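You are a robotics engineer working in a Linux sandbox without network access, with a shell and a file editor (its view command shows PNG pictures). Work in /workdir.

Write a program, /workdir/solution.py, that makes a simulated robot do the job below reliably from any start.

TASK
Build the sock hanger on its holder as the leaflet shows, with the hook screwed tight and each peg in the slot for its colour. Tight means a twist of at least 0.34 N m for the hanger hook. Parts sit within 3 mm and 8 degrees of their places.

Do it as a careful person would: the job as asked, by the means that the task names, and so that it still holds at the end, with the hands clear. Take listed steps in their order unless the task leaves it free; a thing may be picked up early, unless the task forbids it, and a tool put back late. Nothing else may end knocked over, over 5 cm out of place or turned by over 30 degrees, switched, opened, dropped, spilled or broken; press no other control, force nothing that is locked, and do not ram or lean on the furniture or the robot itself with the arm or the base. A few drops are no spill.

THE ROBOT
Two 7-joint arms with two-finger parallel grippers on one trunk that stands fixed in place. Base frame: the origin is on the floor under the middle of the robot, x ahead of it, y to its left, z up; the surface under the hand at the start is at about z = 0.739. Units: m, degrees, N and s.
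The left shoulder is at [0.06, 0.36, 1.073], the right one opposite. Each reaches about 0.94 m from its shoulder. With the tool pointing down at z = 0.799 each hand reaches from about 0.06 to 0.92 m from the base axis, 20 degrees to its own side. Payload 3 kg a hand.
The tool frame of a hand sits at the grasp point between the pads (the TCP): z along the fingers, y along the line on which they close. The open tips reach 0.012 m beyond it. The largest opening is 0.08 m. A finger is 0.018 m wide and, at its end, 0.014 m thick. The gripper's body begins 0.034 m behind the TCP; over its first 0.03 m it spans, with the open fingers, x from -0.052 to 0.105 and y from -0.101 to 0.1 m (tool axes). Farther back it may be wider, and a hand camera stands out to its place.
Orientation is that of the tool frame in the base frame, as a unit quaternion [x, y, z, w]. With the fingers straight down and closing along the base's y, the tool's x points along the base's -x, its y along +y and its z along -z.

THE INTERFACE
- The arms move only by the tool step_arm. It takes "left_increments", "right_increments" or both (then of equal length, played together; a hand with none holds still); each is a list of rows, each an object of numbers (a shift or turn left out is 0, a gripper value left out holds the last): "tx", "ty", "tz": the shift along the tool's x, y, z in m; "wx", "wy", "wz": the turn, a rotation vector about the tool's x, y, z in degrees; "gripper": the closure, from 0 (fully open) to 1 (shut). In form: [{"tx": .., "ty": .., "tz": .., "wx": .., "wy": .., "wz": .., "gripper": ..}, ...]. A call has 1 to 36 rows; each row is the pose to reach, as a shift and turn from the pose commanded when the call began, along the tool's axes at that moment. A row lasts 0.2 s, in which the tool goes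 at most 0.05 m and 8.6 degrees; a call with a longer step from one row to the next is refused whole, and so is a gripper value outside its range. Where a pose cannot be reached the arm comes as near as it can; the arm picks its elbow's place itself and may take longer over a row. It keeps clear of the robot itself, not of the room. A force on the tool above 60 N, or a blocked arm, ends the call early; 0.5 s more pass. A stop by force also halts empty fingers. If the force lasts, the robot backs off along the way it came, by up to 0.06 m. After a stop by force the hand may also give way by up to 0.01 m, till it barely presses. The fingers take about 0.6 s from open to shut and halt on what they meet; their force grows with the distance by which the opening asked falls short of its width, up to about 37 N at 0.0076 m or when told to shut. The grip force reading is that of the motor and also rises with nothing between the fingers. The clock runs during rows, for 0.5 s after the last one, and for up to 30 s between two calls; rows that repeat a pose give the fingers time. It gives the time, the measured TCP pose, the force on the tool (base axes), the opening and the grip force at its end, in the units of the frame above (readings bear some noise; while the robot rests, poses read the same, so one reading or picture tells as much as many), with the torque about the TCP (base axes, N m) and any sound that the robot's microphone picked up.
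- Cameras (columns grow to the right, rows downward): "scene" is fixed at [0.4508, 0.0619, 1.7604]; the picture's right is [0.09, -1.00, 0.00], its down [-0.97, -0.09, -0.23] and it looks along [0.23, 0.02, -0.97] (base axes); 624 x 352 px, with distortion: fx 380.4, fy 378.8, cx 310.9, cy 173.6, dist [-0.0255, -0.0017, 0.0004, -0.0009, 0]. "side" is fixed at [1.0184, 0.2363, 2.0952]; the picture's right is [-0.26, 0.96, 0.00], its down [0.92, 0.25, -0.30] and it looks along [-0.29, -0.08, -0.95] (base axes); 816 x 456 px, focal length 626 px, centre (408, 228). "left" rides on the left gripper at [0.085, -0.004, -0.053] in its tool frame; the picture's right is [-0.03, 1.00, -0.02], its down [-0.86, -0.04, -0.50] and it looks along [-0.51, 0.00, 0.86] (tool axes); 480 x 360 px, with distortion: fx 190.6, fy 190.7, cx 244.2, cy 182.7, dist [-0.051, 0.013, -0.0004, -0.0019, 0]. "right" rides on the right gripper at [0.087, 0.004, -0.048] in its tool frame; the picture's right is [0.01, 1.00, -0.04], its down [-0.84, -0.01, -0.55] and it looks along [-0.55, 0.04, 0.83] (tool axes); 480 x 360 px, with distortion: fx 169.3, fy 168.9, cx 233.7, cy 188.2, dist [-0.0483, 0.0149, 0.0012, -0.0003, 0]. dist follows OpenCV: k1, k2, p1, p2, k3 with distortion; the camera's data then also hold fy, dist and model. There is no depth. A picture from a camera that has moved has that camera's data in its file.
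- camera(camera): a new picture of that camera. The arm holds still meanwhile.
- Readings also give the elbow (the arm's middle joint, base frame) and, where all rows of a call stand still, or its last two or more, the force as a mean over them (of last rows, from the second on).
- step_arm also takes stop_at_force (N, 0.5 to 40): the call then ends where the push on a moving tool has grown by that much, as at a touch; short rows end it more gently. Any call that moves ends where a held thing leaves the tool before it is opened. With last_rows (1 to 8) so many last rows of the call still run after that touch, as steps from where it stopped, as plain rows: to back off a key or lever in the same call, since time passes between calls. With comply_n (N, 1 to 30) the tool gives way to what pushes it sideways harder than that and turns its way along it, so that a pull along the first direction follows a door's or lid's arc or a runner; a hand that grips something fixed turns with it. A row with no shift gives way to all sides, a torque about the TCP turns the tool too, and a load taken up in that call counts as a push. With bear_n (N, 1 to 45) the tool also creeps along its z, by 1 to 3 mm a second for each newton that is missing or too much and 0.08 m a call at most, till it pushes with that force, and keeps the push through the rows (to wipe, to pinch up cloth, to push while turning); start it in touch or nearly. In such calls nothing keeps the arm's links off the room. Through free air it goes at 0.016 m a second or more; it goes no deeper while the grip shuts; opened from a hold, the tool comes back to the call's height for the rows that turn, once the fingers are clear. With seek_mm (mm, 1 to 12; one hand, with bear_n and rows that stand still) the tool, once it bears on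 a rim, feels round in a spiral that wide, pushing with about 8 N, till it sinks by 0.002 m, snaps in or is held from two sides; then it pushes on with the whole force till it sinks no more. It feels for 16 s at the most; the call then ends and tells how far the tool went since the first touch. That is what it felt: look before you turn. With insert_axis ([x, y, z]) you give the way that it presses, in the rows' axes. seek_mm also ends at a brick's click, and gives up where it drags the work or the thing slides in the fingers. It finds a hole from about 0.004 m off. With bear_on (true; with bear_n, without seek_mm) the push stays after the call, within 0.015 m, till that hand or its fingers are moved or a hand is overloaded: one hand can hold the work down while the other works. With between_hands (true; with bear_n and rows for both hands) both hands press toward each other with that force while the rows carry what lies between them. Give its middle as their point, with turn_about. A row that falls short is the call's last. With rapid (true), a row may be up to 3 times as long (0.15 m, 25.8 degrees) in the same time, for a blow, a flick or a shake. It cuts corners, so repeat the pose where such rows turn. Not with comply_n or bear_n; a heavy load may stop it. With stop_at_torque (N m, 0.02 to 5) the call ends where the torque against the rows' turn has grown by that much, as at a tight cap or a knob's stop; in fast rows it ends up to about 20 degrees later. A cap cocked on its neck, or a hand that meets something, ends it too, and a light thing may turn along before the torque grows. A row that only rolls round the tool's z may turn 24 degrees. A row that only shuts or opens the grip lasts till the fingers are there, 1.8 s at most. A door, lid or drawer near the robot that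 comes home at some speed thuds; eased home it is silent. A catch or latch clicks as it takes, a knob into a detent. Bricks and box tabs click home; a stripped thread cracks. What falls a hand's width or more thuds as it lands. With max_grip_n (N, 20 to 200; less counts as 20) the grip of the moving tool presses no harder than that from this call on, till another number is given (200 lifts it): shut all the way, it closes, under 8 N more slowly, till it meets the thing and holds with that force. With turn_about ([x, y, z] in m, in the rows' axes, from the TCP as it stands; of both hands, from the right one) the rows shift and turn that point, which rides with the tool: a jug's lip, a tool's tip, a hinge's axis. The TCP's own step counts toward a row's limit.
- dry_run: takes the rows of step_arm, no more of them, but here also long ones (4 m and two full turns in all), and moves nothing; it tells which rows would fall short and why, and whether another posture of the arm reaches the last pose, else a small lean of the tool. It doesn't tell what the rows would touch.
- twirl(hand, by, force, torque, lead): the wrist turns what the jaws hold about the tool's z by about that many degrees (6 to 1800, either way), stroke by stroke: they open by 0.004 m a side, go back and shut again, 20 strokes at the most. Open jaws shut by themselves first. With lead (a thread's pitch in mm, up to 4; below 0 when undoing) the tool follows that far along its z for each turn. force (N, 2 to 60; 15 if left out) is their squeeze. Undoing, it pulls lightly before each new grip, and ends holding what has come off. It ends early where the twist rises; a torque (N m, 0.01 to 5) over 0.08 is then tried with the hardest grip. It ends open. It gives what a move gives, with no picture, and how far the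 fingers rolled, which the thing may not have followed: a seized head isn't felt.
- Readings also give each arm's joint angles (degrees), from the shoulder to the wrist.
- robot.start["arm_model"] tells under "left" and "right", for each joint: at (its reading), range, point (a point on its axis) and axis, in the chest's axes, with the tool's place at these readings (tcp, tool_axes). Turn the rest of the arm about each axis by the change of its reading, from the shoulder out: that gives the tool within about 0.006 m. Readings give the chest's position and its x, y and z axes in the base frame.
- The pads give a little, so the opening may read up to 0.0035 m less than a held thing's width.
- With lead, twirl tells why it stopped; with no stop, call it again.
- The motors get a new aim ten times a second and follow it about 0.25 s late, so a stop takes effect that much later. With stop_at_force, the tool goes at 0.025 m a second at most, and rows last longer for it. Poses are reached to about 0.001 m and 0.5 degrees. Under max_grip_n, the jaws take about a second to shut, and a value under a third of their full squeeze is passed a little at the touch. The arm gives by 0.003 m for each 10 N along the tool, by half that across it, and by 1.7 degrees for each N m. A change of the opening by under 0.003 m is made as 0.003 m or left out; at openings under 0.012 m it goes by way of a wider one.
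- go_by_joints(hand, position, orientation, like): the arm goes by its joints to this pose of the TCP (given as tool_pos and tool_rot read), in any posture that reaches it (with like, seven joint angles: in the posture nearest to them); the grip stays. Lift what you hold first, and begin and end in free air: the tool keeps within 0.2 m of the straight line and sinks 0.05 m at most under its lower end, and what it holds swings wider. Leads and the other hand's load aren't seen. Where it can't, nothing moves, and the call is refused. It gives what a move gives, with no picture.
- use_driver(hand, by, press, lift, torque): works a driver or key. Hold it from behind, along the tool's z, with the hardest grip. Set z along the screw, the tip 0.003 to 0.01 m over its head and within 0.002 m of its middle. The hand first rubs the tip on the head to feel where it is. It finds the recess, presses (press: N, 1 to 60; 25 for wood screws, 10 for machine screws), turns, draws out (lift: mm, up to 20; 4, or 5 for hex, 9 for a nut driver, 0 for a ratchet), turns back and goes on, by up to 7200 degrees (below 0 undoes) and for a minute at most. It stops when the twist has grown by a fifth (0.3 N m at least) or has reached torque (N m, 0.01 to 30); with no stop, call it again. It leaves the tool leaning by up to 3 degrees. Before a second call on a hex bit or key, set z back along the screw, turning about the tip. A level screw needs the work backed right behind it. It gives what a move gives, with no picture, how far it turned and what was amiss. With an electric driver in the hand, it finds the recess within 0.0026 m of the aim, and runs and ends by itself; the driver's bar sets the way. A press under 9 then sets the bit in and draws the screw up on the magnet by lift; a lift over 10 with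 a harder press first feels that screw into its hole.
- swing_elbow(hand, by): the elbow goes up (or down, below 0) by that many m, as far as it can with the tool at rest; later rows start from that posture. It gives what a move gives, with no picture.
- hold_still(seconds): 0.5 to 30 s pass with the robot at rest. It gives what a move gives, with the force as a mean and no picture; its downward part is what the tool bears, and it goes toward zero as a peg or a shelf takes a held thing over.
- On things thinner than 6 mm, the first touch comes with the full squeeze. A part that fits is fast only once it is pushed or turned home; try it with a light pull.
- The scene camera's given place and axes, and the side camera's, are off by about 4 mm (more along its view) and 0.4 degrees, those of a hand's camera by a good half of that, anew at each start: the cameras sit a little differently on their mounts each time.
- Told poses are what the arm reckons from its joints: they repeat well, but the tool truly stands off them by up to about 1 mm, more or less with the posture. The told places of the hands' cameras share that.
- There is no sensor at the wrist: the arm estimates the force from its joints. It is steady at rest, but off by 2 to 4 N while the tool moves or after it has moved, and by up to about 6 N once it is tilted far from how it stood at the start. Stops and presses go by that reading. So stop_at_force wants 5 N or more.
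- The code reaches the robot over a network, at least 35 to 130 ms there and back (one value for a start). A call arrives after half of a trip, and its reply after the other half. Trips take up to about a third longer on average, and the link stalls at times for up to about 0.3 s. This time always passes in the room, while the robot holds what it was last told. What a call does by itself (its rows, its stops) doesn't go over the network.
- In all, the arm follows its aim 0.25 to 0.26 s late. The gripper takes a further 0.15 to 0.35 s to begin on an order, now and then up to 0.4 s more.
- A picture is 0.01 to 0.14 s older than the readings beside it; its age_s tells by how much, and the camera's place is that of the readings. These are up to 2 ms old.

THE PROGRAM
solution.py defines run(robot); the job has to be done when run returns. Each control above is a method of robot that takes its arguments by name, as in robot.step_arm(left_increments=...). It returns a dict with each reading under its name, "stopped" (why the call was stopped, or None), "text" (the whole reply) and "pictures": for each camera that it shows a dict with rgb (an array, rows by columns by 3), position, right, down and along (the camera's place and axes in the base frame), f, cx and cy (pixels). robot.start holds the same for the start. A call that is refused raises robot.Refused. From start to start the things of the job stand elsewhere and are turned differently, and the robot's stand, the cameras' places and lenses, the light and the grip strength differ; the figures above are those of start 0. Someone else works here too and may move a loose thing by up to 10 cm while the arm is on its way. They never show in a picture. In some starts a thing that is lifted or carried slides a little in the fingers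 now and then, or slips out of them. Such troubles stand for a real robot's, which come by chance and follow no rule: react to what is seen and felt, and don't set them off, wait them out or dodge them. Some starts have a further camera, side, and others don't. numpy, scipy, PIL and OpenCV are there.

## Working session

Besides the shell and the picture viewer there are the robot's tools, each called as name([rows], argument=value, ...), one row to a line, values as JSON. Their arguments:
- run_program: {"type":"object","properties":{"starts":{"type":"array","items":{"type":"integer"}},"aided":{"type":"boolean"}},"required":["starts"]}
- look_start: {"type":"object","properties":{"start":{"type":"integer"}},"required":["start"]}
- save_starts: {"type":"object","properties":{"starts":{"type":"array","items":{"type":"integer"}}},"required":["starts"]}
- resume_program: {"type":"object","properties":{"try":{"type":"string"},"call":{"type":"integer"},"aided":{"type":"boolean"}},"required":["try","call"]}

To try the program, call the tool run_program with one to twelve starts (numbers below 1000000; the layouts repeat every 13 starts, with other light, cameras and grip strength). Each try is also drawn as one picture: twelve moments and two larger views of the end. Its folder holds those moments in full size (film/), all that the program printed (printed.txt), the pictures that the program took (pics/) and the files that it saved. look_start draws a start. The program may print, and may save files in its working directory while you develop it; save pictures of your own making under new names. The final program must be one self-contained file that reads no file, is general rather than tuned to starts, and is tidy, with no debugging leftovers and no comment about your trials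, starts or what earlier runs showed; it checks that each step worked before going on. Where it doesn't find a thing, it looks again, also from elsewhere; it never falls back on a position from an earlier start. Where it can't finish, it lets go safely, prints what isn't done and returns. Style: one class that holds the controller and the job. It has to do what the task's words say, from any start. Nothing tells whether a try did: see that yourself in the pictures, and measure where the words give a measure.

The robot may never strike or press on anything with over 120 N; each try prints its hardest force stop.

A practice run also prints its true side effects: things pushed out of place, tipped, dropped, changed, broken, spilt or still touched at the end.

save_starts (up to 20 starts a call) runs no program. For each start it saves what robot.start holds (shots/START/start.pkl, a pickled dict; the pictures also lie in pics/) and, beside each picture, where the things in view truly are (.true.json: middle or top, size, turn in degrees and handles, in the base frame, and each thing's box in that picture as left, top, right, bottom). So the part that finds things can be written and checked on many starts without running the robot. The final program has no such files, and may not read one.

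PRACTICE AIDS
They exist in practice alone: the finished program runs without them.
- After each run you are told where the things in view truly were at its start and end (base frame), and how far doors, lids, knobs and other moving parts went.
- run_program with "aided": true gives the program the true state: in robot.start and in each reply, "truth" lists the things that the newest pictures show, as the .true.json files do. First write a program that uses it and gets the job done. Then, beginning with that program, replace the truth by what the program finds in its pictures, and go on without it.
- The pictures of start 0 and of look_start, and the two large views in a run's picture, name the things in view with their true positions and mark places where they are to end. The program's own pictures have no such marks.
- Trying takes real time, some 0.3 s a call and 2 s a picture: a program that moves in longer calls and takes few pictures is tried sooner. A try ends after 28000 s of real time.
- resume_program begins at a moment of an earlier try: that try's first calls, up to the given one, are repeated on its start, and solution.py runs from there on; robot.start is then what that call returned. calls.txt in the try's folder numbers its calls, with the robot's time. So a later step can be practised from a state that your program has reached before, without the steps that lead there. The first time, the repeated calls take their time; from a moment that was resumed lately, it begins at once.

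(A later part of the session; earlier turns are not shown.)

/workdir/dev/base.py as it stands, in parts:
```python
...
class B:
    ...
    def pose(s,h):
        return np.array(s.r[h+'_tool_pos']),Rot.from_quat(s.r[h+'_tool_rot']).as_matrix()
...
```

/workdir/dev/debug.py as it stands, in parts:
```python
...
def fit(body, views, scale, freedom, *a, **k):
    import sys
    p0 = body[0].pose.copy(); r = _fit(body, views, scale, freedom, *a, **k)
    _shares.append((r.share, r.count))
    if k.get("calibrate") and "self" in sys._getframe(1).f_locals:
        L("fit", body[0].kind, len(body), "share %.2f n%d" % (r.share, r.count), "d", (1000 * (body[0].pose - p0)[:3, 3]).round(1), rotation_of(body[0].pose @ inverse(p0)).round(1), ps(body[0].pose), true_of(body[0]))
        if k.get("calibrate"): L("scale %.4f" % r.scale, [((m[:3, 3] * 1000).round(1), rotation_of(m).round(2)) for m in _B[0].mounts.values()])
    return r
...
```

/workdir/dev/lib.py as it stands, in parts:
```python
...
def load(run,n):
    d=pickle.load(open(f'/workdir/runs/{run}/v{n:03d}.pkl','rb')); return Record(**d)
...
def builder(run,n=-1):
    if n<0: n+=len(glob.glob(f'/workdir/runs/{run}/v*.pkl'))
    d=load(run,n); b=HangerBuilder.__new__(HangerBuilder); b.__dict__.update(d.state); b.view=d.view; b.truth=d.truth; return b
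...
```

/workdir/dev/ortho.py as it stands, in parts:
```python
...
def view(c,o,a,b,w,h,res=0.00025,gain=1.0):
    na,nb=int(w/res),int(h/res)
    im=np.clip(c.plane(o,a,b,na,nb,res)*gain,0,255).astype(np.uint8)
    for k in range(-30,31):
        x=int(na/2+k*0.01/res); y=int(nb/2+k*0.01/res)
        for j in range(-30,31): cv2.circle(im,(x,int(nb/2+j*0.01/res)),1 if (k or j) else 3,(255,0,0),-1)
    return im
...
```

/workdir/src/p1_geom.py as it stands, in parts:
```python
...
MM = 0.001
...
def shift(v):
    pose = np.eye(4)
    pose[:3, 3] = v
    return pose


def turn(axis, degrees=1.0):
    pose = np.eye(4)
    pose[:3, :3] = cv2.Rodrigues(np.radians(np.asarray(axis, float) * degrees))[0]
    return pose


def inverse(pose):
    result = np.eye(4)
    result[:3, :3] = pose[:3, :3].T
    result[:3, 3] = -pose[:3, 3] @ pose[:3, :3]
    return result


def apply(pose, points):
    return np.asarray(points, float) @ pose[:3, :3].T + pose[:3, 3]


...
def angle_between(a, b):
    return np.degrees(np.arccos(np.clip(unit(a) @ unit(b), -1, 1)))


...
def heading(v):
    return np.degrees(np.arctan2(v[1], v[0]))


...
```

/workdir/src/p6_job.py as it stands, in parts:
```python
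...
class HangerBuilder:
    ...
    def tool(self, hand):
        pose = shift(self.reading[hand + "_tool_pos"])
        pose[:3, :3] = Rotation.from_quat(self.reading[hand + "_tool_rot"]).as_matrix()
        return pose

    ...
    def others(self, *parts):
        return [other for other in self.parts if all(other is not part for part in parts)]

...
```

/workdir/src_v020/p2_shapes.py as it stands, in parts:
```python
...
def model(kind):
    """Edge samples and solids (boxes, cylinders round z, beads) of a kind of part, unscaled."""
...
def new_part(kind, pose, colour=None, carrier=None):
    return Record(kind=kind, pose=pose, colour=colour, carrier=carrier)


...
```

```bash
cd /workdir; grep -n "def measure_held" -A28 src/p4_find.py; diff <(grep -n "def measure_held" -A28 src_v020/p4_find.py | cut -d- -f2-) <(grep -n "def measure_held" -A28 src/p4_find.py| cut -d- -f2-); grep -n "^def fit(" -A62 src/p3_vision.py
```

```text
361:def measure_held(part, view, scale, others):
362-    """The pose in the tool of a part between the fingers; it may have slid or turned on the pads."""
363-    best, play = (0.45, part.pose), 2 if part.kind == "peg" else 0.07
364-    slides = sorted(product((0, -6, 6), (0, -4, 5), (0, -10, 10, -20, 20)), key=np.linalg.norm)
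365-    for x, z, pitch in slides:
366-        trial = new_part(part.kind, view.tool @ shift(MM * (x * X + z * Z)) @ turn(Y, pitch) @ inverse(view.tool) @ part.pose)
367-        result = fit([trial], [view], scale, (1.5, 0.5, 1.5, play, 3, play), (6, 4, 3, 2, 2), others, view.tool)
368-        if result.share > best[0] + 0.05:
369-            best = result.share, trial.pose
370-        if best[0] > 0.7:
371-            break
372-    return inverse(view.tool) @ best[1]
373-
374-
375-def find_leaflet(views, table, scale, known):
376-    """The leaflet, found as a white sheet of its width that stands on the table, or None."""
377-    half, lean = SIZE.sheet_width / 2, turn(Y, SIZE.sheet_lean)
378-    across = np.linspace(12 - half, half - 12, 9)
379-    inside = [(0, y, 10) for y in across] + [(0, side * (half - 12), z) for side in (-1, 1) for z in (30, 60, 90)]
380-    outside = [(0, y, -12) for y in across] + [(0, side * (half + 14), z) for side in (-1, 1) for z in (10, 30, 50)]
381-    poses = np.array([shift((x, y, table)) @ turned for turned in [turn(Z, yaw) @ lean for yaw in range(-18, 19, 3)]
382-                      for x in np.arange(0.76, 1.14, 0.01) for y in np.arange(-0.4, 0.5, 0.015)])
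383-    points = placed(poses, MM * np.array(inside + outside))
384-    total, count = 0, 0.5
385-    for view in views:
386-        pixels, shown = project(view, points)
387-        total, count = total + shown * sample(evidence(view, "white", table, scale, known), pixels), count + shown
388-    scores = (total / count) @ np.repeat((1, -1), len(inside)) / (2 * len(inside))
389-    leaflet = new_part("leaflet", poses[scores.argmax()])
1c1
< 360:def measure_held(part, view, scale, others):
---
> 361:def measure_held(part, view, scale, others):
3c3
<     best = 0.45, part.pose
---
>     best, play = (0.45, part.pose), 2 if part.kind == "peg" else 0.07
7c7
<         result = fit([trial], [view], scale, (1.5, 0.5, 1.5, 0.05, 3, 0.1), (6, 4, 3, 2, 2), others, view.tool)
---
>         result = fit([trial], [view], scale, (1.5, 0.5, 1.5, play, 3, play), (6, 4, 3, 2, 2), others, view.tool)
134:def fit(body, views, scale, freedom, reaches=(4, 3, 2, 2), others=(), frame=None, calibrate=False):
135-    """Moves parts, as one rigid body, so that their edges match the pictures.
136-
137-    freedom holds the expected errors along (mm) and about (degrees) the axes of frame. With
138-    calibrate, the scale and the camera's mount are fitted too. Gives the share of the edges
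139-    that were found in place, their number, and the scale.
140-    """
141-    frame = shift(middle_of(body[0], scale)) if frame is None else frame
142-    mounts = list({id(view.mount): view.mount for view in views}.values())
143-    sigmas = [MM * np.array(freedom[:3]), np.radians(freedom[3:]), [0.03]]
144-    sigmas += [[3 * MM] * 3 + [0.005] * 3] * len(mounts) + [[0.25 * MM] * 3 + [0.0005] * 3] * len(views)
145-    stiffness = 1 / np.maximum(np.concatenate(sigmas if calibrate else sigmas[:2]), 1e-7) ** 2
146-    total = np.zeros(len(stiffness))
147-    for number, mount in enumerate(mounts if calibrate else ()):
148-        total[7 + 6 * number:][:6] = np.r_[mount[:3, 3], np.radians(rotation_of(mount))]
149-    found = expected = 0
150-    for reach in reaches:
151-        normal, right, found, expected = np.diag(stiffness), -stiffness * total, 0, 0
152-        for (number, view), part in product(enumerate(views), body):
153-            points, tangents, _ = outline(part, view, scale, [*body, *others])
154-            if len(points) < 4:
155-                continue
156-            offsets, strengths, slopes = find_edges(view, points, tangents, reach)
157-            rows = np.zeros((len(points), len(total)))
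158-            rows[:, :6] = motion_slopes(frame, points, slopes)
159-            if calibrate:
160-                shared = 7 + 6 * [mount is view.mount for mount in mounts].index(True)
161-                own = 7 + 6 * (len(mounts) + number)
162-                rows[:, 6] = (slopes * (points - part.pose[:3, 3])).sum(1)
163-                rows[:, shared:shared + 6] = rows[:, own:own + 6] = -motion_slopes(camera_of(view), points, slopes)
164-                offsets = offsets - rows[:, own:own + 6] @ total[own:own + 6]
165-            weights = edge_weights(offsets, strengths, reach / 2.5) * 2
166-            normal += rows.T @ (rows * weights[:, None])
167-            right += rows.T @ (weights * offsets)
168-            found += np.sum((np.abs(offsets) < 0.9) & (strengths > 3))
169-            expected += len(points)
170-        step = np.linalg.solve(normal, right)
171-        total += step
172-        motion = frame @ small_motion(step[:6]) @ inverse(frame)
173-        frame = frame @ shift(step[:3])
174-        for part in body:
175-            part.pose = motion @ part.pose
176-        if calibrate:
177-            scale *= 1 + step[6]
178-            for number, mount in enumerate(mounts):
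179-                mount[:] = mount @ small_motion(step[7 + 6 * number:][:6])
180-    return Record(share=found / max(expected, 1), count=found, scale=scale)
181-
182-
183-def small_motion(step):
184-    return shift(step[:3]) @ turn(np.degrees(step[3:]))
185-
186-
187-def motion_slopes(frame, points, slopes):
188-    return np.c_[slopes @ frame[:3, :3], np.cross(points - frame[:3, 3], slopes) @ frame[:3, :3]]
189-
190-
```

```bash
cd /workdir; dev/ln 023_start24 1010 1092 200 | grep -v "PIC\|=height\|height_in\|follow"; dev/ln 023_start23 1262 1320 200 | grep -v "PIC\|=height\|height_in\|follow"
```

```text
 #411 r 1r g0 [ 754.5 -398.1 831.3] F [0.6, 2.2, 2.5] Tz 0.13 w17.4/48 t831 
 #412 r 8r [ 754.1 -398.2 915.7] F [0.7, 1.2, 1.7] Tz -0.02 w17.4/48 t833 
 travel right (789.9 -140.4 922.4|y-47.6 t180.0)
 #413 r 14r [ 790.3 -140.1 922.3] F [0.9, -0.1, 2.1] Tz 0.15 w17.4/48 t837 
 held peg 0.73 n51 /11 d [ 1.7 -1.7 0.8] [-6. -3.1 2.4] (792.1 -141.8 909.8|y134.5 t6.7) TRUE d[-3. 4.8 -1.5] y110.0 t0
 refit arm 0.80 n156 /8 d [-0.5 -0.2 -0. ] [ 0. 0. -0.3] (783.0 -133.6 807.1|y-47.9 t0.0) TRUE d[ 0. -0.4 -0.4] y-48.0 t0
 travel right (788.4 -140.2 921.8|y-50.2 t173.3)
 #415 r 1r [ 789. -141.3 922.6] F [2.3, -0.4, 1.7] Tz 0.14 w17.4/48 t838 
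 held peg 0.71 n50 /1 d [ 0.3 -0.6 0.1] [-0.2 -0.2 0.1] (790.2 -142.3 910.0|y132.1 t0.1) TRUE d[-3.2 6.4 -1.5] y108.0 t7
 refit arm 0.85 n168 /8 d [ 0. 0.1 -0. ] [ 0. 0. -0.1] (783.0 -133.5 807.1|y-48.0 t0.0) TRUE d[-0. -0.5 -0.4] y-48.0 t0
 #417 r 2r [ 788.8 -139.3 921.8] F [1.8, 0.0, 2.3] Tz 0.09 w17.4/48 t839 
 =aim (788.2 -139.6 842.1|y-50.4 t173.0) 
 #418 r 11r {'saf': 7} [ 789.2 -139.7 915.2] F [0.6, 1.1, 2.6] Tz 0.14 w17.4/48 t841 STOP r4 force
 feel_in right
 #419 r 3r {'bear_n': 10, 'seek_mm': 4, 'insert_axis': [0.11724259238530788, 0.02436957321265809, 0.9928042598781519]} [ 790.4 -140.7 913.3] F [5.6, 1.7, 8.1] Tz 0.11 w17.4/47 t858 {'the right tool we
 #420 r 1r [ 789.3 -141.2 913.2] F [4.4, 1.3, 5.2] Tz 0.13 w17.4/48 t859 
 =insert False 
 #421 r 7r [ 789. -141.1 990.5] F [1.5, 0.6, 2.2] Tz 0.05 w17.4/48 t861 
 travel right (788.2 -139.6 921.7|y-50.4 t173.0)
 #422 r 4r [ 787.5 -139.5 920.3] F [0.3, 0.6, 2.5] Tz 0.2 w17.4/48 t862 
 held peg 0.72 n49 /45 d [-0.9 0.6 1.1] [ 2.9 0.9 -1.8] (787.7 -139.9 908.9|y130.2 t3.1) TRUE d[-3. 4.4 -0.4] y118.0 t10
 refit arm 0.86 n166 /8 d [2.3 2.5 0. ] [-0. -0. 3.1] (785.3 -131.0 807.1|y-44.9 t0.0) TRUE d[-0.3 -0. -0.4] y-45.0 t0
 travel right (791.5 -136.7 920.5|y-45.7 t176.0)
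 #424 r 1r [ 790.2 -137.1 919.4] F [0.2, 0.9, 2.3] Tz 0.05 w17.4/48 t864 
 held peg 0.81 n55 /1 d [ 0.2 -0.6 0.3] [ 0.4 -0.4 -1.5] (790.8 -138.8 908.3|y133.5 t0.1) TRUE d[-3.7 4.7 -0.8] y122.0 t7
 refit arm 0.90 n171 /8 d [-0.3 0. -0. ] [ 0. 0. -0.2] (785.0 -131.0 807.1|y-45.1 t0.0) TRUE d[ 0. -0. -0.4] y-45.0 t0
 #426 r 2r [ 791.4 -136.3 919.8] F [2.0, 0.0, 2.2] Tz 0.12 w17.4/48 t865 
 =aim (791.0 -136.0 840.6|y-44.4 t176.0) 
 #427 r 11r {'saf': 7} [ 791.1 -136.4 913.5] F [1.3, 0.9, 3.2] Tz 0.18 w17.4/48 t867 STOP r4 force
 feel_in right
 #428 r 3r {'bear_n': 10, 'seek_mm': 4, 'insert_axis': [0.07201612725638454, -0.0034392535338430147, 0.9973975380710152]} [ 795. -138.4 910.5] F [3.7, 3.2, 8.1] Tz 0.06 w17.4/48 t884 {'the right tool 
 #429 r 1r [ 793.9 -138.7 910.8] F [3.9, 2.0, 4.8] Tz 0.13 w17.4/48 t884 
 =insert False 
 #430 r 7r [ 793.6 -139.5 987.4] F [3.6, 1.2, -0.2] Tz -0.01 w17.4/48 t886 
 travel right (791.0 -136.0 920.2|y-44.4 t176.0)
 #431 r 4r [ 790.3 -136.8 919.5] F [1.4, 2.1, 3.2] Tz 0.05 w17.4/48 t888 
 held peg 0.79 n54 /1 d [-0.1 0.1 0.9] [ 2.1 2.4 -0.6] (790.8 -138.3 909.4|y134.2 t3.3) TRUE d[-4.3 5.3 -0.9] y124.0 t11
 refit arm 0.83 n168 /8 d [3.7 3. 0. ] [-0. -0. 3.7] (788.7 -128.0 807.1|y-41.4 t0.0) TRUE d[ 0.3 0. -0.4] y-42.0 t0
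 travel right (794.8 -132.5 919.2|y-40.0 t179.2)
 #433 r 1r [ 793.6 -132.9 918.5] F [0.3, -0.4, 1.0] Tz 0.02 w17.4/48 t889 
 held peg 0.81 n55 /1 d [ 0.5 -0.3 0.1] [ 0.7 0.1 -0.4] (795.2 -135.0 908.5|y138.2 t0.6) TRUE d[-5. 4.7 -1. ] y129.0 t8
 refit arm 0.88 n169 /8 d [ 0.2 0.1 -0. ] [ 0. 0. -0.1] (788.9 -127.9 807.1|y-41.5 t0.0) TRUE d[ 0.1 -0.1 -0.4] y-42.0 t0
 #435 r 2r [ 793.9 -132.3 918.6] F [2.2, 0.4, 1.2] Tz 0.02 w17.4/48 t891 
 =aim (794.3 -132.0 839.5|y-39.7 t179.3) 
 #436 r 11r {'saf': 7} [ 793.9 -132.4 912.8] F [0.2, 2.1, 3.5] Tz 0.11 w17.4/48 t892 STOP r3 force
 feel_in right
 #437 r 3r {'bear_n': 10, 'seek_mm': 4, 'insert_axis': [0.0027302826522117582, -0.015886007701155974, 0.9998700817185989]} [ 793.8 -131.9 910.6] F [0.5, 0.5, 9.2] Tz 0.18 w17.7/48 t909 {'the right too
 #438 r 1r [ 793.5 -131.8 910.6] F [2.1, -0.2, 5.0] Tz 0.18 w17.7/47 t910 
 =insert False 
 #439 r 7r [ 792.5 -131.6 987.4] F [0.6, -0.2, 0.3] Tz 0.16 w17.7/48 t912 
 =deliver False cpu2.7
 #440 r 1r g0 [ 792.6 -131.7 987.7] F [0.4, -0.2, 0.6] Tz 0.16 w17.7/48 t913 
 put_aside move[0.7 right peg/blue(794.2 -133.9 977.8|y138.3 t0.3) grip(0.0 0.0 13.2|y180.0 t180.0) end(796.0 -134.2 829.6|y138.5 t0.0) final=blue peg of arm 4]
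 travel right (756.2 -396.0 920.9|y-118.3 t179.3)
 #441 r 12r [ 770.9 -292.7 947.7] F [0.8, 0.0, 1.4] Tz 0.02 w0.0/36 t915 STOP stopped in row 7 (right hand): the held thing left the tool; the commanded pose is now the measured one {'heard': 'thud', 
 =travel False 
 =deliver False 
 =put_aside False 
 #509 r 8r [ 786.8 -279.6 925.7] F [-0.1, 0.8, -0.6] Tz -0.18 w17.8/46 t1024 {'stops so far': '1, the hardest at 60 N'}
 travel right (672.7 35.4 933.5|y146.3 t180.0)
 #510 r 20r [671.4 34.8 971.6] F [-0.2, -0.2, -0.7] Tz 0.05 w17.8/46 t1028 {'stops so far': '1, the hardest at 60 N'}
 #511 r 1r [671.8 35. 932.8] F [0.7, 0.4, -0.4] Tz 0.1 w17.8/47 t1029 {'stops so far': '1, the hardest at 60 N'}
 held peg 0.80 n56 /11 d [-1.2 0.8 1. ] [4.6 5.7 2.6] (670.6 35.8 920.5|y-46.4 t7.4) TRUE d[ 4.5 -3.3 -2.8] y-49.0 t0
 refit arm 0.83 n151 /8 d [-0.4 0.3 0. ] [ 0. -0. 0.] (678.6 28.5 816.8|y131.3 t0.0) TRUE d[ 0.4 0.5 -2.1] y131.0 t0
 travel right (672.2 36.0 932.5|y143.7 t172.6)
 #513 r 1r [672.1 36. 932.7] F [0.9, 0.3, 0.1] Tz -0.02 w17.8/46 t1031 {'stops so far': '1, the hardest at 60 N'}
 held peg 0.70 n49 /45 d [-0.4 0.2 0.1] [-0. 0.2 1. ] (671.8 36.0 920.4|y-47.6 t0.1) TRUE d[ 5.2 -4.1 -2.4] y-51.0 t7
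 refit arm 0.89 n162 /8 d [ 0.2 -0.1 -0. ] [-0. -0. 0.] (678.8 28.5 816.8|y131.3 t0.0) TRUE d[ 0.2 0.5 -2.1] y131.0 t0
 #515 r 2r [672.7 35.2 932.4] F [0.4, 0.3, 0.9] Tz -0.04 w17.8/46 t1033 {'stops so far': '1, the hardest at 60 N'}
 =aim (672.7 35.7 851.8|y142.7 t172.5) 
 #516 r 11r {'saf': 7} [673. 35.7 925.3] F [0.5, 1.2, 1.1] Tz 0.06 w17.8/46 t1034 STOP r4 force
 feel_in right
 #517 r 3r {'bear_n': 10, 'seek_mm': 4, 'insert_axis': [0.13501040340424175, 0.007227417817103968, 0.9908178215011685]} [672.4 31.6 923.5] F [3.3, 2.8, 6.1] Tz 0.1 w17.8/46 t1052 {'the right tool went
 #518 r 1r [672.2 31.4 923.5] F [2.9, 2.6, 5.3] Tz 0.09 w17.8/46 t1052 {'stops so far': '1, the hardest at 60 N'}
 =insert False 
 #519 r 7r [ 672.2 31.3 1000.9] F [1.3, 0.4, 0.2] Tz -0.05 w17.8/46 t1054 {'stops so far': '1, the hardest at 60 N'}
 travel right (672.7 35.7 932.4|y142.7 t172.5)
 #520 r 4r [671.9 35.3 930.5] F [0.6, 0.3, -0.7] Tz -0.01 w17.8/46 t1056 {'stops so far': '1, the hardest at 60 N'}
 held peg 0.74 n51 /1 d [-0.5 0.5 0.9] [0.3 0.4 2.7] (671.0 35.7 919.1|y-46.0 t0.8) TRUE d[ 7.4 -5.6 -2.1] y-49.0 t10
 refit arm 0.89 n157 /8 d [-0.6 0.2 -0. ] [-0. -0. -0.] (678.1 28.7 816.8|y131.3 t0.0) TRUE d[ 0.9 0.3 -2.1] y131.0 t0
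 #522 r 2r [672.2 35.1 930.4] F [0.4, 0.7, -0.9] Tz -0.02 w17.8/46 t1057 {'stops so far': '1, the hardest at 60 N'}
 =aim (672.5 35.4 850.9|y140.0 t172.0) 
 #523 r 11r {'saf': 7} [671.9 35.2 923.4] F [0.6, -0.1, 0.0] Tz 0.04 w17.8/46 t1059 STOP r4 force
 feel_in right
 #524 r 3r {'bear_n': 10, 'seek_mm': 4, 'insert_axis': [0.13303543108942767, 0.015188611942971664, 0.9909948941049574]} [672.8 32.9 921.7] F [3.6, 4.9, 8.2] Tz 0.08 w17.8/46 t1076 {'the right tool wen
 #525 r 1r [671.7 32.1 921.7] F [1.9, 3.4, 4.2] Tz 0.09 w17.8/46 t1077 {'stops so far': '1, the hardest at 60 N'}
 =insert False 
 #526 r 7r [672.7 31. 999.1] F [-0.3, 0.8, 0.2] Tz -0.02 w17.8/46 t1079 {'stops so far': '1, the hardest at 60 N'}
 travel right (672.5 35.4 931.5|y140.0 t172.0)
 #527 r 4r [671.5 34.6 930.1] F [0.4, -0.7, 1.4] Tz -0.03 w17.8/46 t1080 {'stops so far': '1, the hardest at 60 N'}
 held peg 0.67 n47 /45 d [ 2.7 -2.3 0.3] [-7.7 -9.8 -1. ] (673.4 32.7 918.9|y-49.9 t12.2) TRUE d[-0.2 0.7 -0.7] y-50.0 t11
 refit arm 0.83 n155 /8 d [ 0.4 -0.3 -0. ] [-0. -0. 0.] (678.5 28.3 816.8|y131.3 t0.0) TRUE d[ 0.5 0.7 -2.1] y131.0 t0
 travel right (672.1 35.9 931.6|y141.2 t175.5)
 #529 r 2r [671. 35.8 931.1] F [0.2, 0.1, 0.2] Tz -0.03 w17.8/46 t1082 {'stops so far': '1, the hardest at 60 N'}
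 held peg 0.71 n50 /1 d [ 0.3 -0.2 0.8] [ 0.2 -0. 1.9] (671.3 35.3 920.4|y-46.9 t0.3) TRUE d[-0.1 -0.2 -1.5] y-49.0 t1
 refit arm 0.83 n136 /8 d [ 0. -0.3 0. ] [0. 0. 0.1] (678.6 28.1 816.8|y131.4 t0.0) TRUE d[ 0.4 0.9 -2.1] y131.0 t0
 #531 r 2r [671.7 35.3 929.8] F [1.6, -0.1, -1.2] Tz -0.01 w17.8/46 t1084 {'stops so far': '1, the hardest at 60 N'}
 =aim (671.9 35.8 850.2|y139.4 t175.5) 
 #532 r 11r {'saf': 7} [671.5 35.1 876.1] F [-0.1, 0.3, 1.1] Tz 0.15 w17.8/46 t1086 {'stops so far': '1, the hardest at 60 N'}
```

```bash
cd /workdir/dev; cat lib.py; cat u7.py; cat sv.py
```

```text
import glob,pickle,sys,os,json,time
sys.path.insert(0,'/workdir/dev')
for _f in sorted(glob.glob('/workdir/src/p*.py')): exec(compile(open(_f).read(),_f,'exec'))
np.set_printoptions(precision=4,suppress=True,linewidth=170)
def lview(f,mounts,opening=0.08):
    d=pickle.load(open(f,'rb')); r=d['r']
    st=pickle.load(open('/workdir/shots/%s/start.pkl'%f.split('_start')[1].split('/')[0],'rb'))
    v=make_view(d)
    for h in HANDS:
        if st['pictures'][h]['f']==d['f']:
            T=shift(st[h+'_tool_pos']); T[:3,:3]=Rotation.from_quat(st[h+'_tool_rot']).as_matrix()
            v=make_view(d,h,v.told@inverse(make_view(st['pictures'][h]).told)@T,opening,mounts.setdefault(h,np.eye(4)))
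    v.r=r; v.name=f; return v
def overlay(v,parts,scale,zoom=3,crop=True,others=None,size=None):
    im=cv2.resize(v.rgb,None,fx=zoom,fy=zoom,interpolation=cv2.INTER_CUBIC); allp=[]
    for p in parts:
        P,T,_=outline(p,v,scale,parts if others is None else others)
        if len(P)==0: continue
        o,s,_=find_edges(v,P,T,3); px=(project(v,P)[0]+0.5)*zoom-0.5; allp.append(px)
        for q,a,b in zip(px,o,s): cv2.circle(im,tuple(np.round(q).astype(int)),1,(0,255,0) if abs(a)<0.7 and b>3 else (255,0,0),-1)
    if crop and allp:
        px=np.vstack(allp); lo=np.maximum(px.min(0)-12*zoom,0).astype(int); hi=(px.max(0)+12*zoom).astype(int)
        im=im[lo[1]:hi[1],lo[0]:hi[0]]
    if size and max(im.shape[:2])>size: k=size/max(im.shape[:2]); im=cv2.resize(im,None,fx=k,fy=k,interpolation=cv2.INTER_AREA)
    return im[::-1,::-1].copy() if v.hand else im
def sheet(ims,f='/workdir/tmp/a.png',width=1600):
    rows=[[]]
    for i in ims:
        if rows[-1] and sum(j.shape[1]+3 for j in rows[-1])+i.shape[1]>width: rows.append([])
        rows[-1].append(i)
    rs=[]
    for r in rows:
        H=max(i.shape[0] for i in r); rs.append(np.hstack([np.pad(i,((0,H-i.shape[0]),(0,3),(0,0))) for i in r]))
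    W=max(i.shape[1] for i in rs)
    cv2.imwrite(f,np.vstack([np.pad(i,((0,3),(0,W-i.shape[1]),(0,0))) for i in rs])[...,::-1])
def label(im,t):
    im=np.ascontiguousarray(im); cv2.putText(im,str(t),(3,13),0,0.42,(0,0,0),3); cv2.putText(im,str(t),(3,13),0,0.42,(255,255,0),1); return im
def load(run,n):
    d=pickle.load(open(f'/workdir/runs/{run}/v{n:03d}.pkl','rb')); return Record(**d)
def survey_views(run,count=13):
    st=load(run,count+1).state
    V=[load(run,n).view for n in range(count)]
    for v in V: v.mount=st['mounts'][v.hand]; v.balance=st['balances'][v.hand]
    return V,Record(**st)
def builder(run,n=-1):
    if n<0: n+=len(glob.glob(f'/workdir/runs/{run}/v*.pkl'))
    d=load(run,n); b=HangerBuilder.__new__(HangerBuilder); b.__dict__.update(d.state); b.view=d.view; b.truth=d.truth; return b
def ps(p): return "(%.1f %.1f %.1f|y%.1f t%.1f)" % (*(p[:3, 3] * 1000), heading(p[:3, 0]), angle_between(p[:3, 2], Z))
from lib import *
import re
for run in sys.argv[1:]:
    out=[]
    for l in open(f'/workdir/runs/{run}/log.txt'):
        m=re.match(r' *height_in_place peg/\w+\(.*\) (\w+ peg of arm \d) view(\d+)',l)
        if not m: continue
        b=builder(run,int(m[2])); place=[s for s in b.seats if s.name==m[1]][0]; v=b.view
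        part=min((p for p in b.parts if p.kind=='peg'),key=lambda p:gap(p.pose,shift(.01*Z)@pose_of(place))[0])
        if gap(part.pose,pose_of(place))[0]>.028: continue
        b.follow(place.on,[v]); w=pose_of(place)
        x=min((x for x in b.truth if 'peg' in x['name']),key=lambda x:np.linalg.norm(x['centre'][:2]-w[:2,3]))
        ok=b.refit([part],[v],(.3,.3,2,2,2,0),[shift(z*MM*Z)@w for z in range(0,30,4)],-5*MM*Z)
        out.append('%s/%.1f%s'%(x['tilt'],angle_between(part.pose[:3,2],Z),'' if ok else '!')+'(%.1f)'%((part.pose[2,3]-w[2,3])*1000))
    print(run,' '.join(out))
"""sv.py RUN zoom n n n ... : saved views with the believed parts drawn (suffix r: raw)"""
from lib import *
ims=[]
for a in sys.argv[3:]:
    d=load(sys.argv[1],int(a.rstrip('r')))
    ims.append(label(overlay(d.view,[] if a.endswith('r') else d.parts,d.scale,float(sys.argv[2]),crop=False),a))
sheet(ims)
```

```bash
cd /workdir; sed -n 1000,1016p runs/023_start24/log.txt | cut -c1-200; ls runs | tr '\n' ' '; du -sh runs
```

```text
        #406  r 17r g80  [ 755.  -397.7  890. ] F [1.0, -0.1, 0.3] Tz 0.06 w79.8/0 q [ -1  37  -1  91   1  51 -63] t825  
      =travel True 
      PIC 66 right
      confirm peg/blue(754.5 -398.0 817.4|y59.9 t0.0) [view66]
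        refit rack 0.86 n214 /1 d [-0.1 -0.1 -0. ] [-0.  -0.  -0.1] (795.9 -371.9 739.4|y59.9 t0.0) 
      =confirm True 
      reach_for right (754.4 -398.1 830.7|y-120.1 t180.0) 0.02719
        #408  r 1r g27  [ 755.1 -397.7  890.3] F [0.5, 0.0, 0.8] Tz 0.07 w27.3/0 q [ -1  37  -1  91   1  51 -63] t827  
        #409  r 1r   [ 755.  -398.1  871.9] F [1.5, 1.1, 2.1] Tz 0.17 w27.3/0 q [ -1  39  -1  91   1  49 -63] t828  
        #410  r 9r  {'stop_at_force': 9} [ 754.4 -398.2  830.2] F [0.9, 1.6, 2.0] Tz 0.15 w27.3/0 q [ -1  43  -1  91   1  45 -63] t830  
      =reach_for True 
      #411  r 1r g0  [ 754.5 -398.1  831.3] F [0.6, 2.2, 2.5] Tz 0.13 w17.4/48 q [ -1  42  -1  91   1  45 -63] t831  
    =pick True 
    lift_out move[0.7 right peg/blue(754.4 -398.1 817.4|y59.9 t0.0) grip(0.0 0.0 13.2|y180.0 t180.0) end(789.9 -140.4 829.6|y132.4 t0.0) final=blue peg of arm 4]
      #412  r 8r   [ 754.1 -398.2  915.7] F [0.7, 1.2, 1.7] Tz -0.02 w17.4/48 q [ -2  35  -1  91   0  53 -63] t833  
    deliver move[0.7 right peg/blue(754.1 -398.3 902.5|y60.0 t0.3) grip(0.0 0.0 13.2|y180.0 t180.0) end(789.9 -140.4 829.6|y132.4 t0.0) final=blue peg of arm 4]
      aim move[0.7 right peg/blue(754.1 -398.3 902.5|y60.0 t0.3) grip(0.0 0.0 13.2|y180.0 t180.0) end(789.9 -140.4 829.6|y132.4 t0.0) final=blue peg of arm 4]
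002_start6 003_start0 004_start1 004_start2 004_start3 004_start4 004_start5 004_start6 005_start10 005_start11 005_start12 005_start13 005_start7 005_start8 005_start9 006_start18 007_start0 008_start0 009_start0 010_start0 011_start0 011_start1 011_start2 011_start3 012_start0 013_start0 014_start0 015_start13 015_start14 015_start15 015_start16 015_start17 015_start18 015_start19 015_start20 015_start21 015_start22 015_start23 015_start24 016_start21 018_start0 018_start1 018_start2 018_start3 018_start4 018_start5 019_start14 019_start15 019_start19 019_start21 019_start22 019_start23 020_start1 020_start10 020_start2 020_start3 020_start5 020_start7 020_start8 020_start9 021_start3 022_start3 023_start12 023_start14 023_start15 023_start16 023_start17 023_start18 023_start20 023_start22 023_start23 023_start24 4.4G	runs
```

```bash
cd /workdir/dev; cat > h1.py <<'E'
from lib import *
import re
# collect held-peg pictures
cases=[]
for run in sorted(os.listdir('/workdir/runs')):
    if run[:3] not in ('018','019','020','023'): continue
    pic=None
    for l in open(f'/workdir/runs/{run}/log.txt'):
        l=l.strip()
        if l.startswith('PIC'): pic=int(l.split()[1])
        if l.startswith('pick '): first=True
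        if l.startswith('held peg'):
            b=builder(run,pic)
            if b.truth and first:
                part=b.load.part
                T=[x for x in b.truth if 'peg' in x['name']]
                c=b.scale*model('peg').corners; c0=(c.min(0)+c.max(0))/2
                if not T: continue
                x=min(T,key=lambda x:np.linalg.norm(x['centre']-apply(part.pose,c0)))
                cases.append(dict(run=run,n=pic,view=b.view,part=part,scale=b.scale,others=b.others(part),true=x,c0=c0))
            first=False
pickle.dump(cases,open('/workdir/tmp/heldpegs.pkl','wb')); print(len(cases)); print(cases[0]['true'])
E
OMP_NUM_THREADS=1 python h1.py; cat > h2.py <<'E'
from lib import *
cases=pickle.load(open('/workdir/tmp/heldpegs.pkl','rb'))
for c in cases:
    p=c['part'].pose; x=c['true']; d=1000*(x['centre']-apply(p,c['c0'])); dy=(x['yaw']-heading(p[:3,0])+90)%180-90
    dt=c['view'].tool[:3,:3].T@d
    if np.linalg.norm(d[:2])>1.6 or abs(dy)>4 or x['tilt']>2 or abs(d[2])>2.5: print(c['run'],c['n'],dt.round(1),'dyaw %.0f'%dy,'tilt',x['tilt'],'lean %.0f'%(180-angle_between(c['view'].tool[:3,2],Z)))
E
python h2.py
```

```text
139
{'name': 'hanger peg', 'centre': [0.779, 0.004, 0.888], 'size': [0.019, 0.019, 0.084], 'yaw': -138.0, 'tilt': 0, 'foot_top_z': [0.846, 0.93]}
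020_start10 127 [-2.3  0.5 -0.5] dyaw 1 tilt 1 lean 10
020_start10 146 [-1.5  0.8 -0.5] dyaw -0 tilt 1 lean 0
020_start10 162 [-32.2  -8.5  80.5] dyaw 0 tilt 0 lean 0
020_start3 108 [-1.9 -0.1  1.7] dyaw 1 tilt 0 lean 10
020_start3 111 [-14.3   8.5  87.7] dyaw 0 tilt 4 lean 10
020_start8 88 [-1.4  1.2  1.5] dyaw -13 tilt 4 lean 50
020_start9 123 [-30.3   6.2  78.9] dyaw 0 tilt 0 lean 0
023_start14 51 [-2.   0.1  0.1] dyaw 1 tilt 1 lean 0
023_start14 72 [50.  21.6 69.5] dyaw -2 tilt 0 lean 20
023_start15 56 [-2.9 -0.3  0. ] dyaw 0 tilt 0 lean 0
023_start15 77 [-1.8  0.1 -0.1] dyaw 1 tilt 1 lean 0
023_start15 87 [-31.1   7.3  80.4] dyaw 1 tilt 2 lean 0
023_start16 69 [-1.4  0.3 -1.4] dyaw -0 tilt 0 lean 20
023_start16 75 [-1.8 -1.   1.1] dyaw 4 tilt 0 lean 0
023_start16 88 [ 0.9  0.5 -1.2] dyaw -5 tilt 0 lean 20
023_start16 91 [-18.4   6.4  86. ] dyaw 1 tilt 0 lean 10
023_start17 84 [ 50.6 -22.8  58.9] dyaw 35 tilt 14 lean 10
023_start17 106 [174.  -35.3 -43.4] dyaw -25 tilt 0 lean 45
023_start17 110 [-0.4 -1.4 90.7] dyaw -1 tilt 0 lean 0
023_start17 116 [ 0.2 -3.  91.3] dyaw -4 tilt 0 lean 0
023_start18 46 [-1.4 -1.1  1.6] dyaw -0 tilt 0 lean 30
023_start18 82 [-29.3   8.2  78. ] dyaw 0 tilt 0 lean 0
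023_start20 54 [ 1.6 -0.2  0.4] dyaw -2 tilt 0 lean 20
023_start20 81 [-1.8 -0.3  0.3] dyaw 0 tilt 0 lean 0
023_start20 84 [-0.1 -0.4  3. ] dyaw -6 tilt 1 lean 20
023_start20 90 [-15.8   9.7  82.3] dyaw -1 tilt 1 lean 10
023_start23 78 [-2.2  0.4  2.9] dyaw -0 tilt 0 lean 0
023_start23 81 [-2.2 -1.   1.9] dyaw 1 tilt 0 lean 20
023_start23 100 [-1.8 -1.   1.7] dyaw 2 tilt 0 lean 10
023_start23 103 [-32.3  -7.7  80.4] dyaw -3 tilt 1 lean 0
023_start24 51 [-1.9  0.   0.9] dyaw -2 tilt 0 lean 10
023_start24 67 [ 0.3 -0.3  0.6] dyaw -22 tilt 0 lean 0
```

```bash
cd /workdir/dev; cat > h3.py <<'E'
from lib import *
cases=pickle.load(open('/workdir/tmp/heldpegs.pkl','rb'))
def mh(part, view, scale, others, spin=4, spins=(0,), good=0.7, margin=0.05, pit=3):
    best = 0.45, part.pose
    frame=view.tool.copy(); z=part.pose[:3,2]; y=frame[:3,1]; frame[:3,:3]=np.c_[np.cross(y,z),y,z]
    slides = sorted(product((0, -6, 6), (0, -4, 5), (0, -10, 10, -20, 20)), key=np.linalg.norm)
    slides=[(0,0,0,s) for s in spins]+[(*s,0) for s in slides[1:]]
    n=0
    for x, z, pitch,s in slides:
        n+=1
        trial = new_part(part.kind, view.tool @ shift(MM * (x * X + z * Z)) @ turn(Y, pitch) @ inverse(view.tool) @ part.pose@turn(Z,s))
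        result = fit([trial], [view], scale, (1.5, 0.5, 1.5, 0.05, pit, spin), (6, 4, 3, 2, 2), others, frame)
        if result.share > best[0] + margin:
            best = result.share, trial.pose
        if best[0] > good:
            break
    return best[1],best[0],n
for kw in eval(sys.argv[1]):
    E=[];out=[]
    for c in cases:
        x=c['true']
        if np.linalg.norm(x['centre']-apply(c['part'].pose,c['c0']))>.02: continue
        p,s,n=mh(c['part'],c['view'],c['scale'],c['others'],**kw)
        d=1000*(x['centre']-apply(p,c['c0'])); dy=(x['yaw']-heading(p[:3,0])+90)%180-90; t=angle_between(p[:3,2],Z)
        E.append((np.linalg.norm(d[:2]),abs(dy),abs(t-x['tilt']),s))
        if E[-1][0]>2 or abs(dy)>6 or E[-1][2]>2 or n>1: out.append('%s/%d d%.1f y%.0f t%.1f/%d s%.2f n%d'%(c['run'],c['n'],E[-1][0],dy,t,x['tilt'],s,n))
    E=np.array(E); print(kw,'mean',E.mean(0),'p95',np.percentile(E,95,0)); print('  '+'\n  '.join(out))
E
(OMP_NUM_THREADS=1 python h3.py "[dict(spin=.1),dict(spin=2)]" > /workdir/tmp/o1 & OMP_NUM_THREADS=1 python h3.py "[dict(spin=1,spins=(0,20,-20),good=.75),dict(spin=1,spins=(0,20,-20),pit=1)]" > /workdir/tmp/o2; wait); cat /workdir/tmp/o1 /workdir/tmp/o2
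```

```text
{'spin': 0.1} mean [0.9148 0.9874 0.4789 0.8521] p95 [1.694  3.0675 0.9922 0.9407]
  020_start8/88 d0.5 y-13 t0.4/4 s0.83 n1
  023_start17/72 d2.7 y0 t2.6/0 s0.93 n1
  023_start18/58 d2.2 y0 t0.7/0 s0.72 n8
  023_start18/66 d0.5 y2 t0.1/0 s0.69 n45
  023_start18/78 d6.9 y3 t2.3/0 s0.76 n8
  023_start23/90 d0.5 y-0 t0.1/0 s0.69 n45
  023_start24/67 d7.9 y-22 t3.1/0 s0.71 n24
{'spin': 2} mean [0.8516 1.1985 0.4567 0.8533] p95 [1.4933 2.7687 0.9284 0.9301]
  020_start8/88 d0.7 y-12 t0.1/4 s0.81 n1
  023_start17/72 d2.7 y-1 t2.4/0 s0.90 n1
  023_start18/58 d2.3 y1 t0.7/0 s0.72 n8
  023_start24/67 d6.3 y-21 t0.4/0 s0.60 n45
{'spin': 1, 'spins': (0, 20, -20), 'good': 0.75} mean [1.0075 1.1919 0.7719 0.8569] p95 [1.8898 3.1229 1.7134 0.9407]
  020_start8/88 d0.4 y-13 t0.4/4 s0.83 n1
  023_start14/51 d1.3 y1 t0.6/1 s0.75 n47
  023_start16/75 d4.2 y2 t1.0/0 s0.80 n9
  023_start17/72 d2.7 y-0 t2.6/0 s0.91 n1
  023_start18/58 d9.2 y-1 t18.4/0 s0.82 n38
  023_start18/66 d3.1 y3 t13.8/0 s0.75 n42
  023_start18/78 d9.4 y3 t5.3/0 s0.79 n26
  023_start23/75 d3.1 y1 t4.2/0 s0.81 n24
  023_start23/90 d0.3 y-1 t0.1/0 s0.69 n47
  023_start24/67 d1.5 y-42 t1.4/0 s0.70 n47
{'spin': 1, 'spins': (0, 20, -20), 'pit': 1} mean [0.7907 0.8448 0.3852 0.8541] p95 [1.5237 2.3947 0.7869 0.9407]
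  020_start8/88 d0.4 y-13 t0.2/4 s0.83 n1
  023_start17/72 d2.0 y-0 t0.8/0 s0.86 n1
  023_start18/58 d2.2 y0 t0.6/0 s0.72 n10
  023_start18/78 d2.0 y2 t0.4/0 s0.71 n5
  023_start23/90 d0.3 y-1 t0.1/0 s0.68 n47
  023_start24/67 d0.7 y-2 t0.5/0 s0.71 n3
```

```bash
cd /workdir; grep -n "PIC 7[2-7]" runs/023_start17/log.txt; dev/ln 023_start17 1285 1356 210 | grep -v "=height\|height_in\|follow"; cd dev; rm -f ../tmp/a.png; python sv.py 023_start17 1.6 73r 74r 75r 76r
```

```text
1258:        PIC 72 right
1264:        PIC 73 right
1301:    PIC 74 right
1310:        PIC 75 right
1330:        PIC 76 right
1350:        PIC 77 right
 #529 r 6r g0 [832.7 -45.4 894.4] F [0.0, -0.6, 1.8] Tz 0.11 w0.0/30 t1056 
 work_in right (832.4 -45.6 849.4|y-170.0 t165.0) 40
 #530 r 9r {'saf': 40} [835.2 -43.4 868.1] F [1.1, 3.2, 17.8] Tz -0.07 w0.0/29 t1058 
 #531 r 13r {'saf': 22.2} [838.2 -41.1 858.3] F [8.9, 5.9, 34.2] Tz -0.94 w0.0/30 t1061 
 #532 r 8r {'saf': 7.0} [840.2 -41.9 855.7] F [0.4, -0.9, 1.7] Tz 0.31 w0.0/31 t1063 STOP r6 force
 =press False 
 feel_in right
 #533 r 3r {'bear_n': 10, 'seek_mm': 4, 'insert_axis': [0.2517237206967482, -0.12306590787956609, 0.9599426809744236]} [839.4 -40.6 815.9] F [-1.3, -0.1, 2.5] Tz 0.25 w0.0/30 t1067 STOP stopped in row 3 (right 
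 #534 r 8r {'saf': 40} [839.9 -41.4 854.3] F [-0.6, -0.4, 1.3] Tz 0.0 w0.0/29 t1069 
 #535 r 6r {'saf': 38.7} [840.3 -41.6 843.2] F [1.1, 1.1, 1.6] Tz 0.18 w0.0/30 t1071 
 =press True 
 =work_in True 
 #536 r 4r [832.7 -46.3 894.8] F [0.4, 0.8, 1.0] Tz 0.03 w0.0/30 t1072 
 PIC 74 right
 refit arm 0.26 n75 /8 d [0. 0. 0.] [ 0. 0. -0.] (795.4 -20.7 803.3|y-37.4 t0.0) TRUE d[-28.4 -18.3 42.4] y-79.0 t40
 refit peg 0.32 n27 /8 d [0. 0. 0.] [0. 0. 0.] (829.3 -46.7 830.8|y142.8 t0.7) TRUE d[-14.3 -10.7 -51. ] y-133.0 t97
 look_at [ 0.8287 -0.0463 0.8259] 0.16 0
 travel right (798.5 -46.3 894.3|y180.0 t170.0) 0.08
 #538 r 2r g80 [799.1 -46.6 895.1] F [0.3, -1.6, 1.0] Tz 0.21 w80.1/0 t1074 
 PIC 75 right
 refit arm 0.29 n93 /8 d [0. 0. 0.] [ 0. 0. -0.] (795.4 -20.7 803.3|y-37.4 t0.0) TRUE d[-29.4 -19.3 41.4] y-79.0 t39
 refit peg 0.39 n32 /8 d [0. 0. 0.] [0. 0. 0.] (829.3 -46.7 830.8|y142.8 t0.7) TRUE d[-14.3 -10.7 -51. ] y-133.0 t97
 push_home peg/red(829.3 -46.7 830.8|y142.8 t0.7) red peg of arm 4
 travel right (832.4 -45.6 894.4|y-170.0 t165.0) 0
 #540 r 2r g0 [832.6 -45.8 895.1] F [1.0, 0.2, 0.7] Tz 0.12 w0.0/30 t1076 
 work_in right (832.4 -45.6 849.4|y-170.0 t165.0) 40
 #541 r 9r {'saf': 40} [832.9 -46.2 855.4] F [1.1, -2.2, 5.3] Tz 0.24 w0.0/30 t1079 
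 #542 r 6r {'saf': 34.7} [832.8 -45.6 841.6] F [-2.4, -2.3, 2.8] Tz 0.22 w0.0/30 t1080 
 =press True 
 =work_in True 
 #543 r 4r [832.7 -45.2 895. ] F [-1.3, 0.1, 1.3] Tz -0.13 w0.0/30 t1082 
 look_at [ 0.8287 -0.0463 0.8259] 0.16 60
 travel right (805.6 -65.7 894.3|y-140.0 t170.0) 0.08
 #544 r 4r g80 [805.8 -65.5 894.3] F [-1.1, 1.0, 1.6] Tz 0.12 w79.8/0 t1083 
 PIC 76 right
 refit arm 0.31 n102 /8 d [0. 0. 0.] [ 0. 0. -0.] (795.4 -20.7 803.3|y-37.4 t0.0) TRUE d[-28.4 -16.3 41.4] y-78.0 t39
 refit peg 0.41 n37 /8 d [0. 0. 0.] [0. 0. 0.] (829.3 -46.7 830.8|y142.8 t0.7) TRUE d[-14.3 -10.7 -51. ] y-133.0 t97
 push_home peg/red(829.3 -46.7 830.8|y142.8 t0.7) red peg of arm 4
 travel right (832.4 -45.6 894.4|y-170.0 t165.0) 0
 #546 r 4r g0 [833.2 -46.1 894.9] F [-0.1, 0.5, 0.6] Tz 0.07 w0.0/28 t1086 
 work_in right (832.4 -45.6 849.4|y-170.0 t165.0) 40
 #547 r 9r {'saf': 40} [832.8 -45.6 853.7] F [0.5, 1.0, 0.2] Tz 0.16 w0.0/28 t1088 
 #548 r 6r {'saf': 39.8} [832. -45.7 843. ] F [0.5, 1.9, 1.5] Tz 0.04 w0.0/28 t1090 
 =press True 
 =work_in True 
 #549 r 4r [832.5 -46.1 893.6] F [0.5, 1.4, -0.5] Tz 0.11 w0.0/27 t1091 
 look_at [ 0.8287 -0.0463 0.8259] 0.16 -60
 travel right (771.6 -25.5 920.0|y160.0 t170.0) 0.08
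 #550 r 6r g80 [772. -25.6 920.5] F [0.3, -0.5, 1.8] Tz 0.2 w79.3/0 t1093 
 PIC 77 right
 refit arm 0.34 n74 /8 d [0. 0. 0.] [ 0. 0. -0.] (795.4 -20.7 803.3|y-37.4 t0.0) TRUE d[-28.4 -15.3 42.4] y-78.0 t40
 refit peg 0.30 n22 /8 d [0. 0. 0.] [0. 0. 0.] (829.3 -46.7 830.8|y142.8 t0.7) TRUE d[-14.3 -10.7 -51. ] y-133.0 t97
 =sits False cpu3.1
 search peg/red(829.3 -46.7 830.8|y142.8 t0.7)
```

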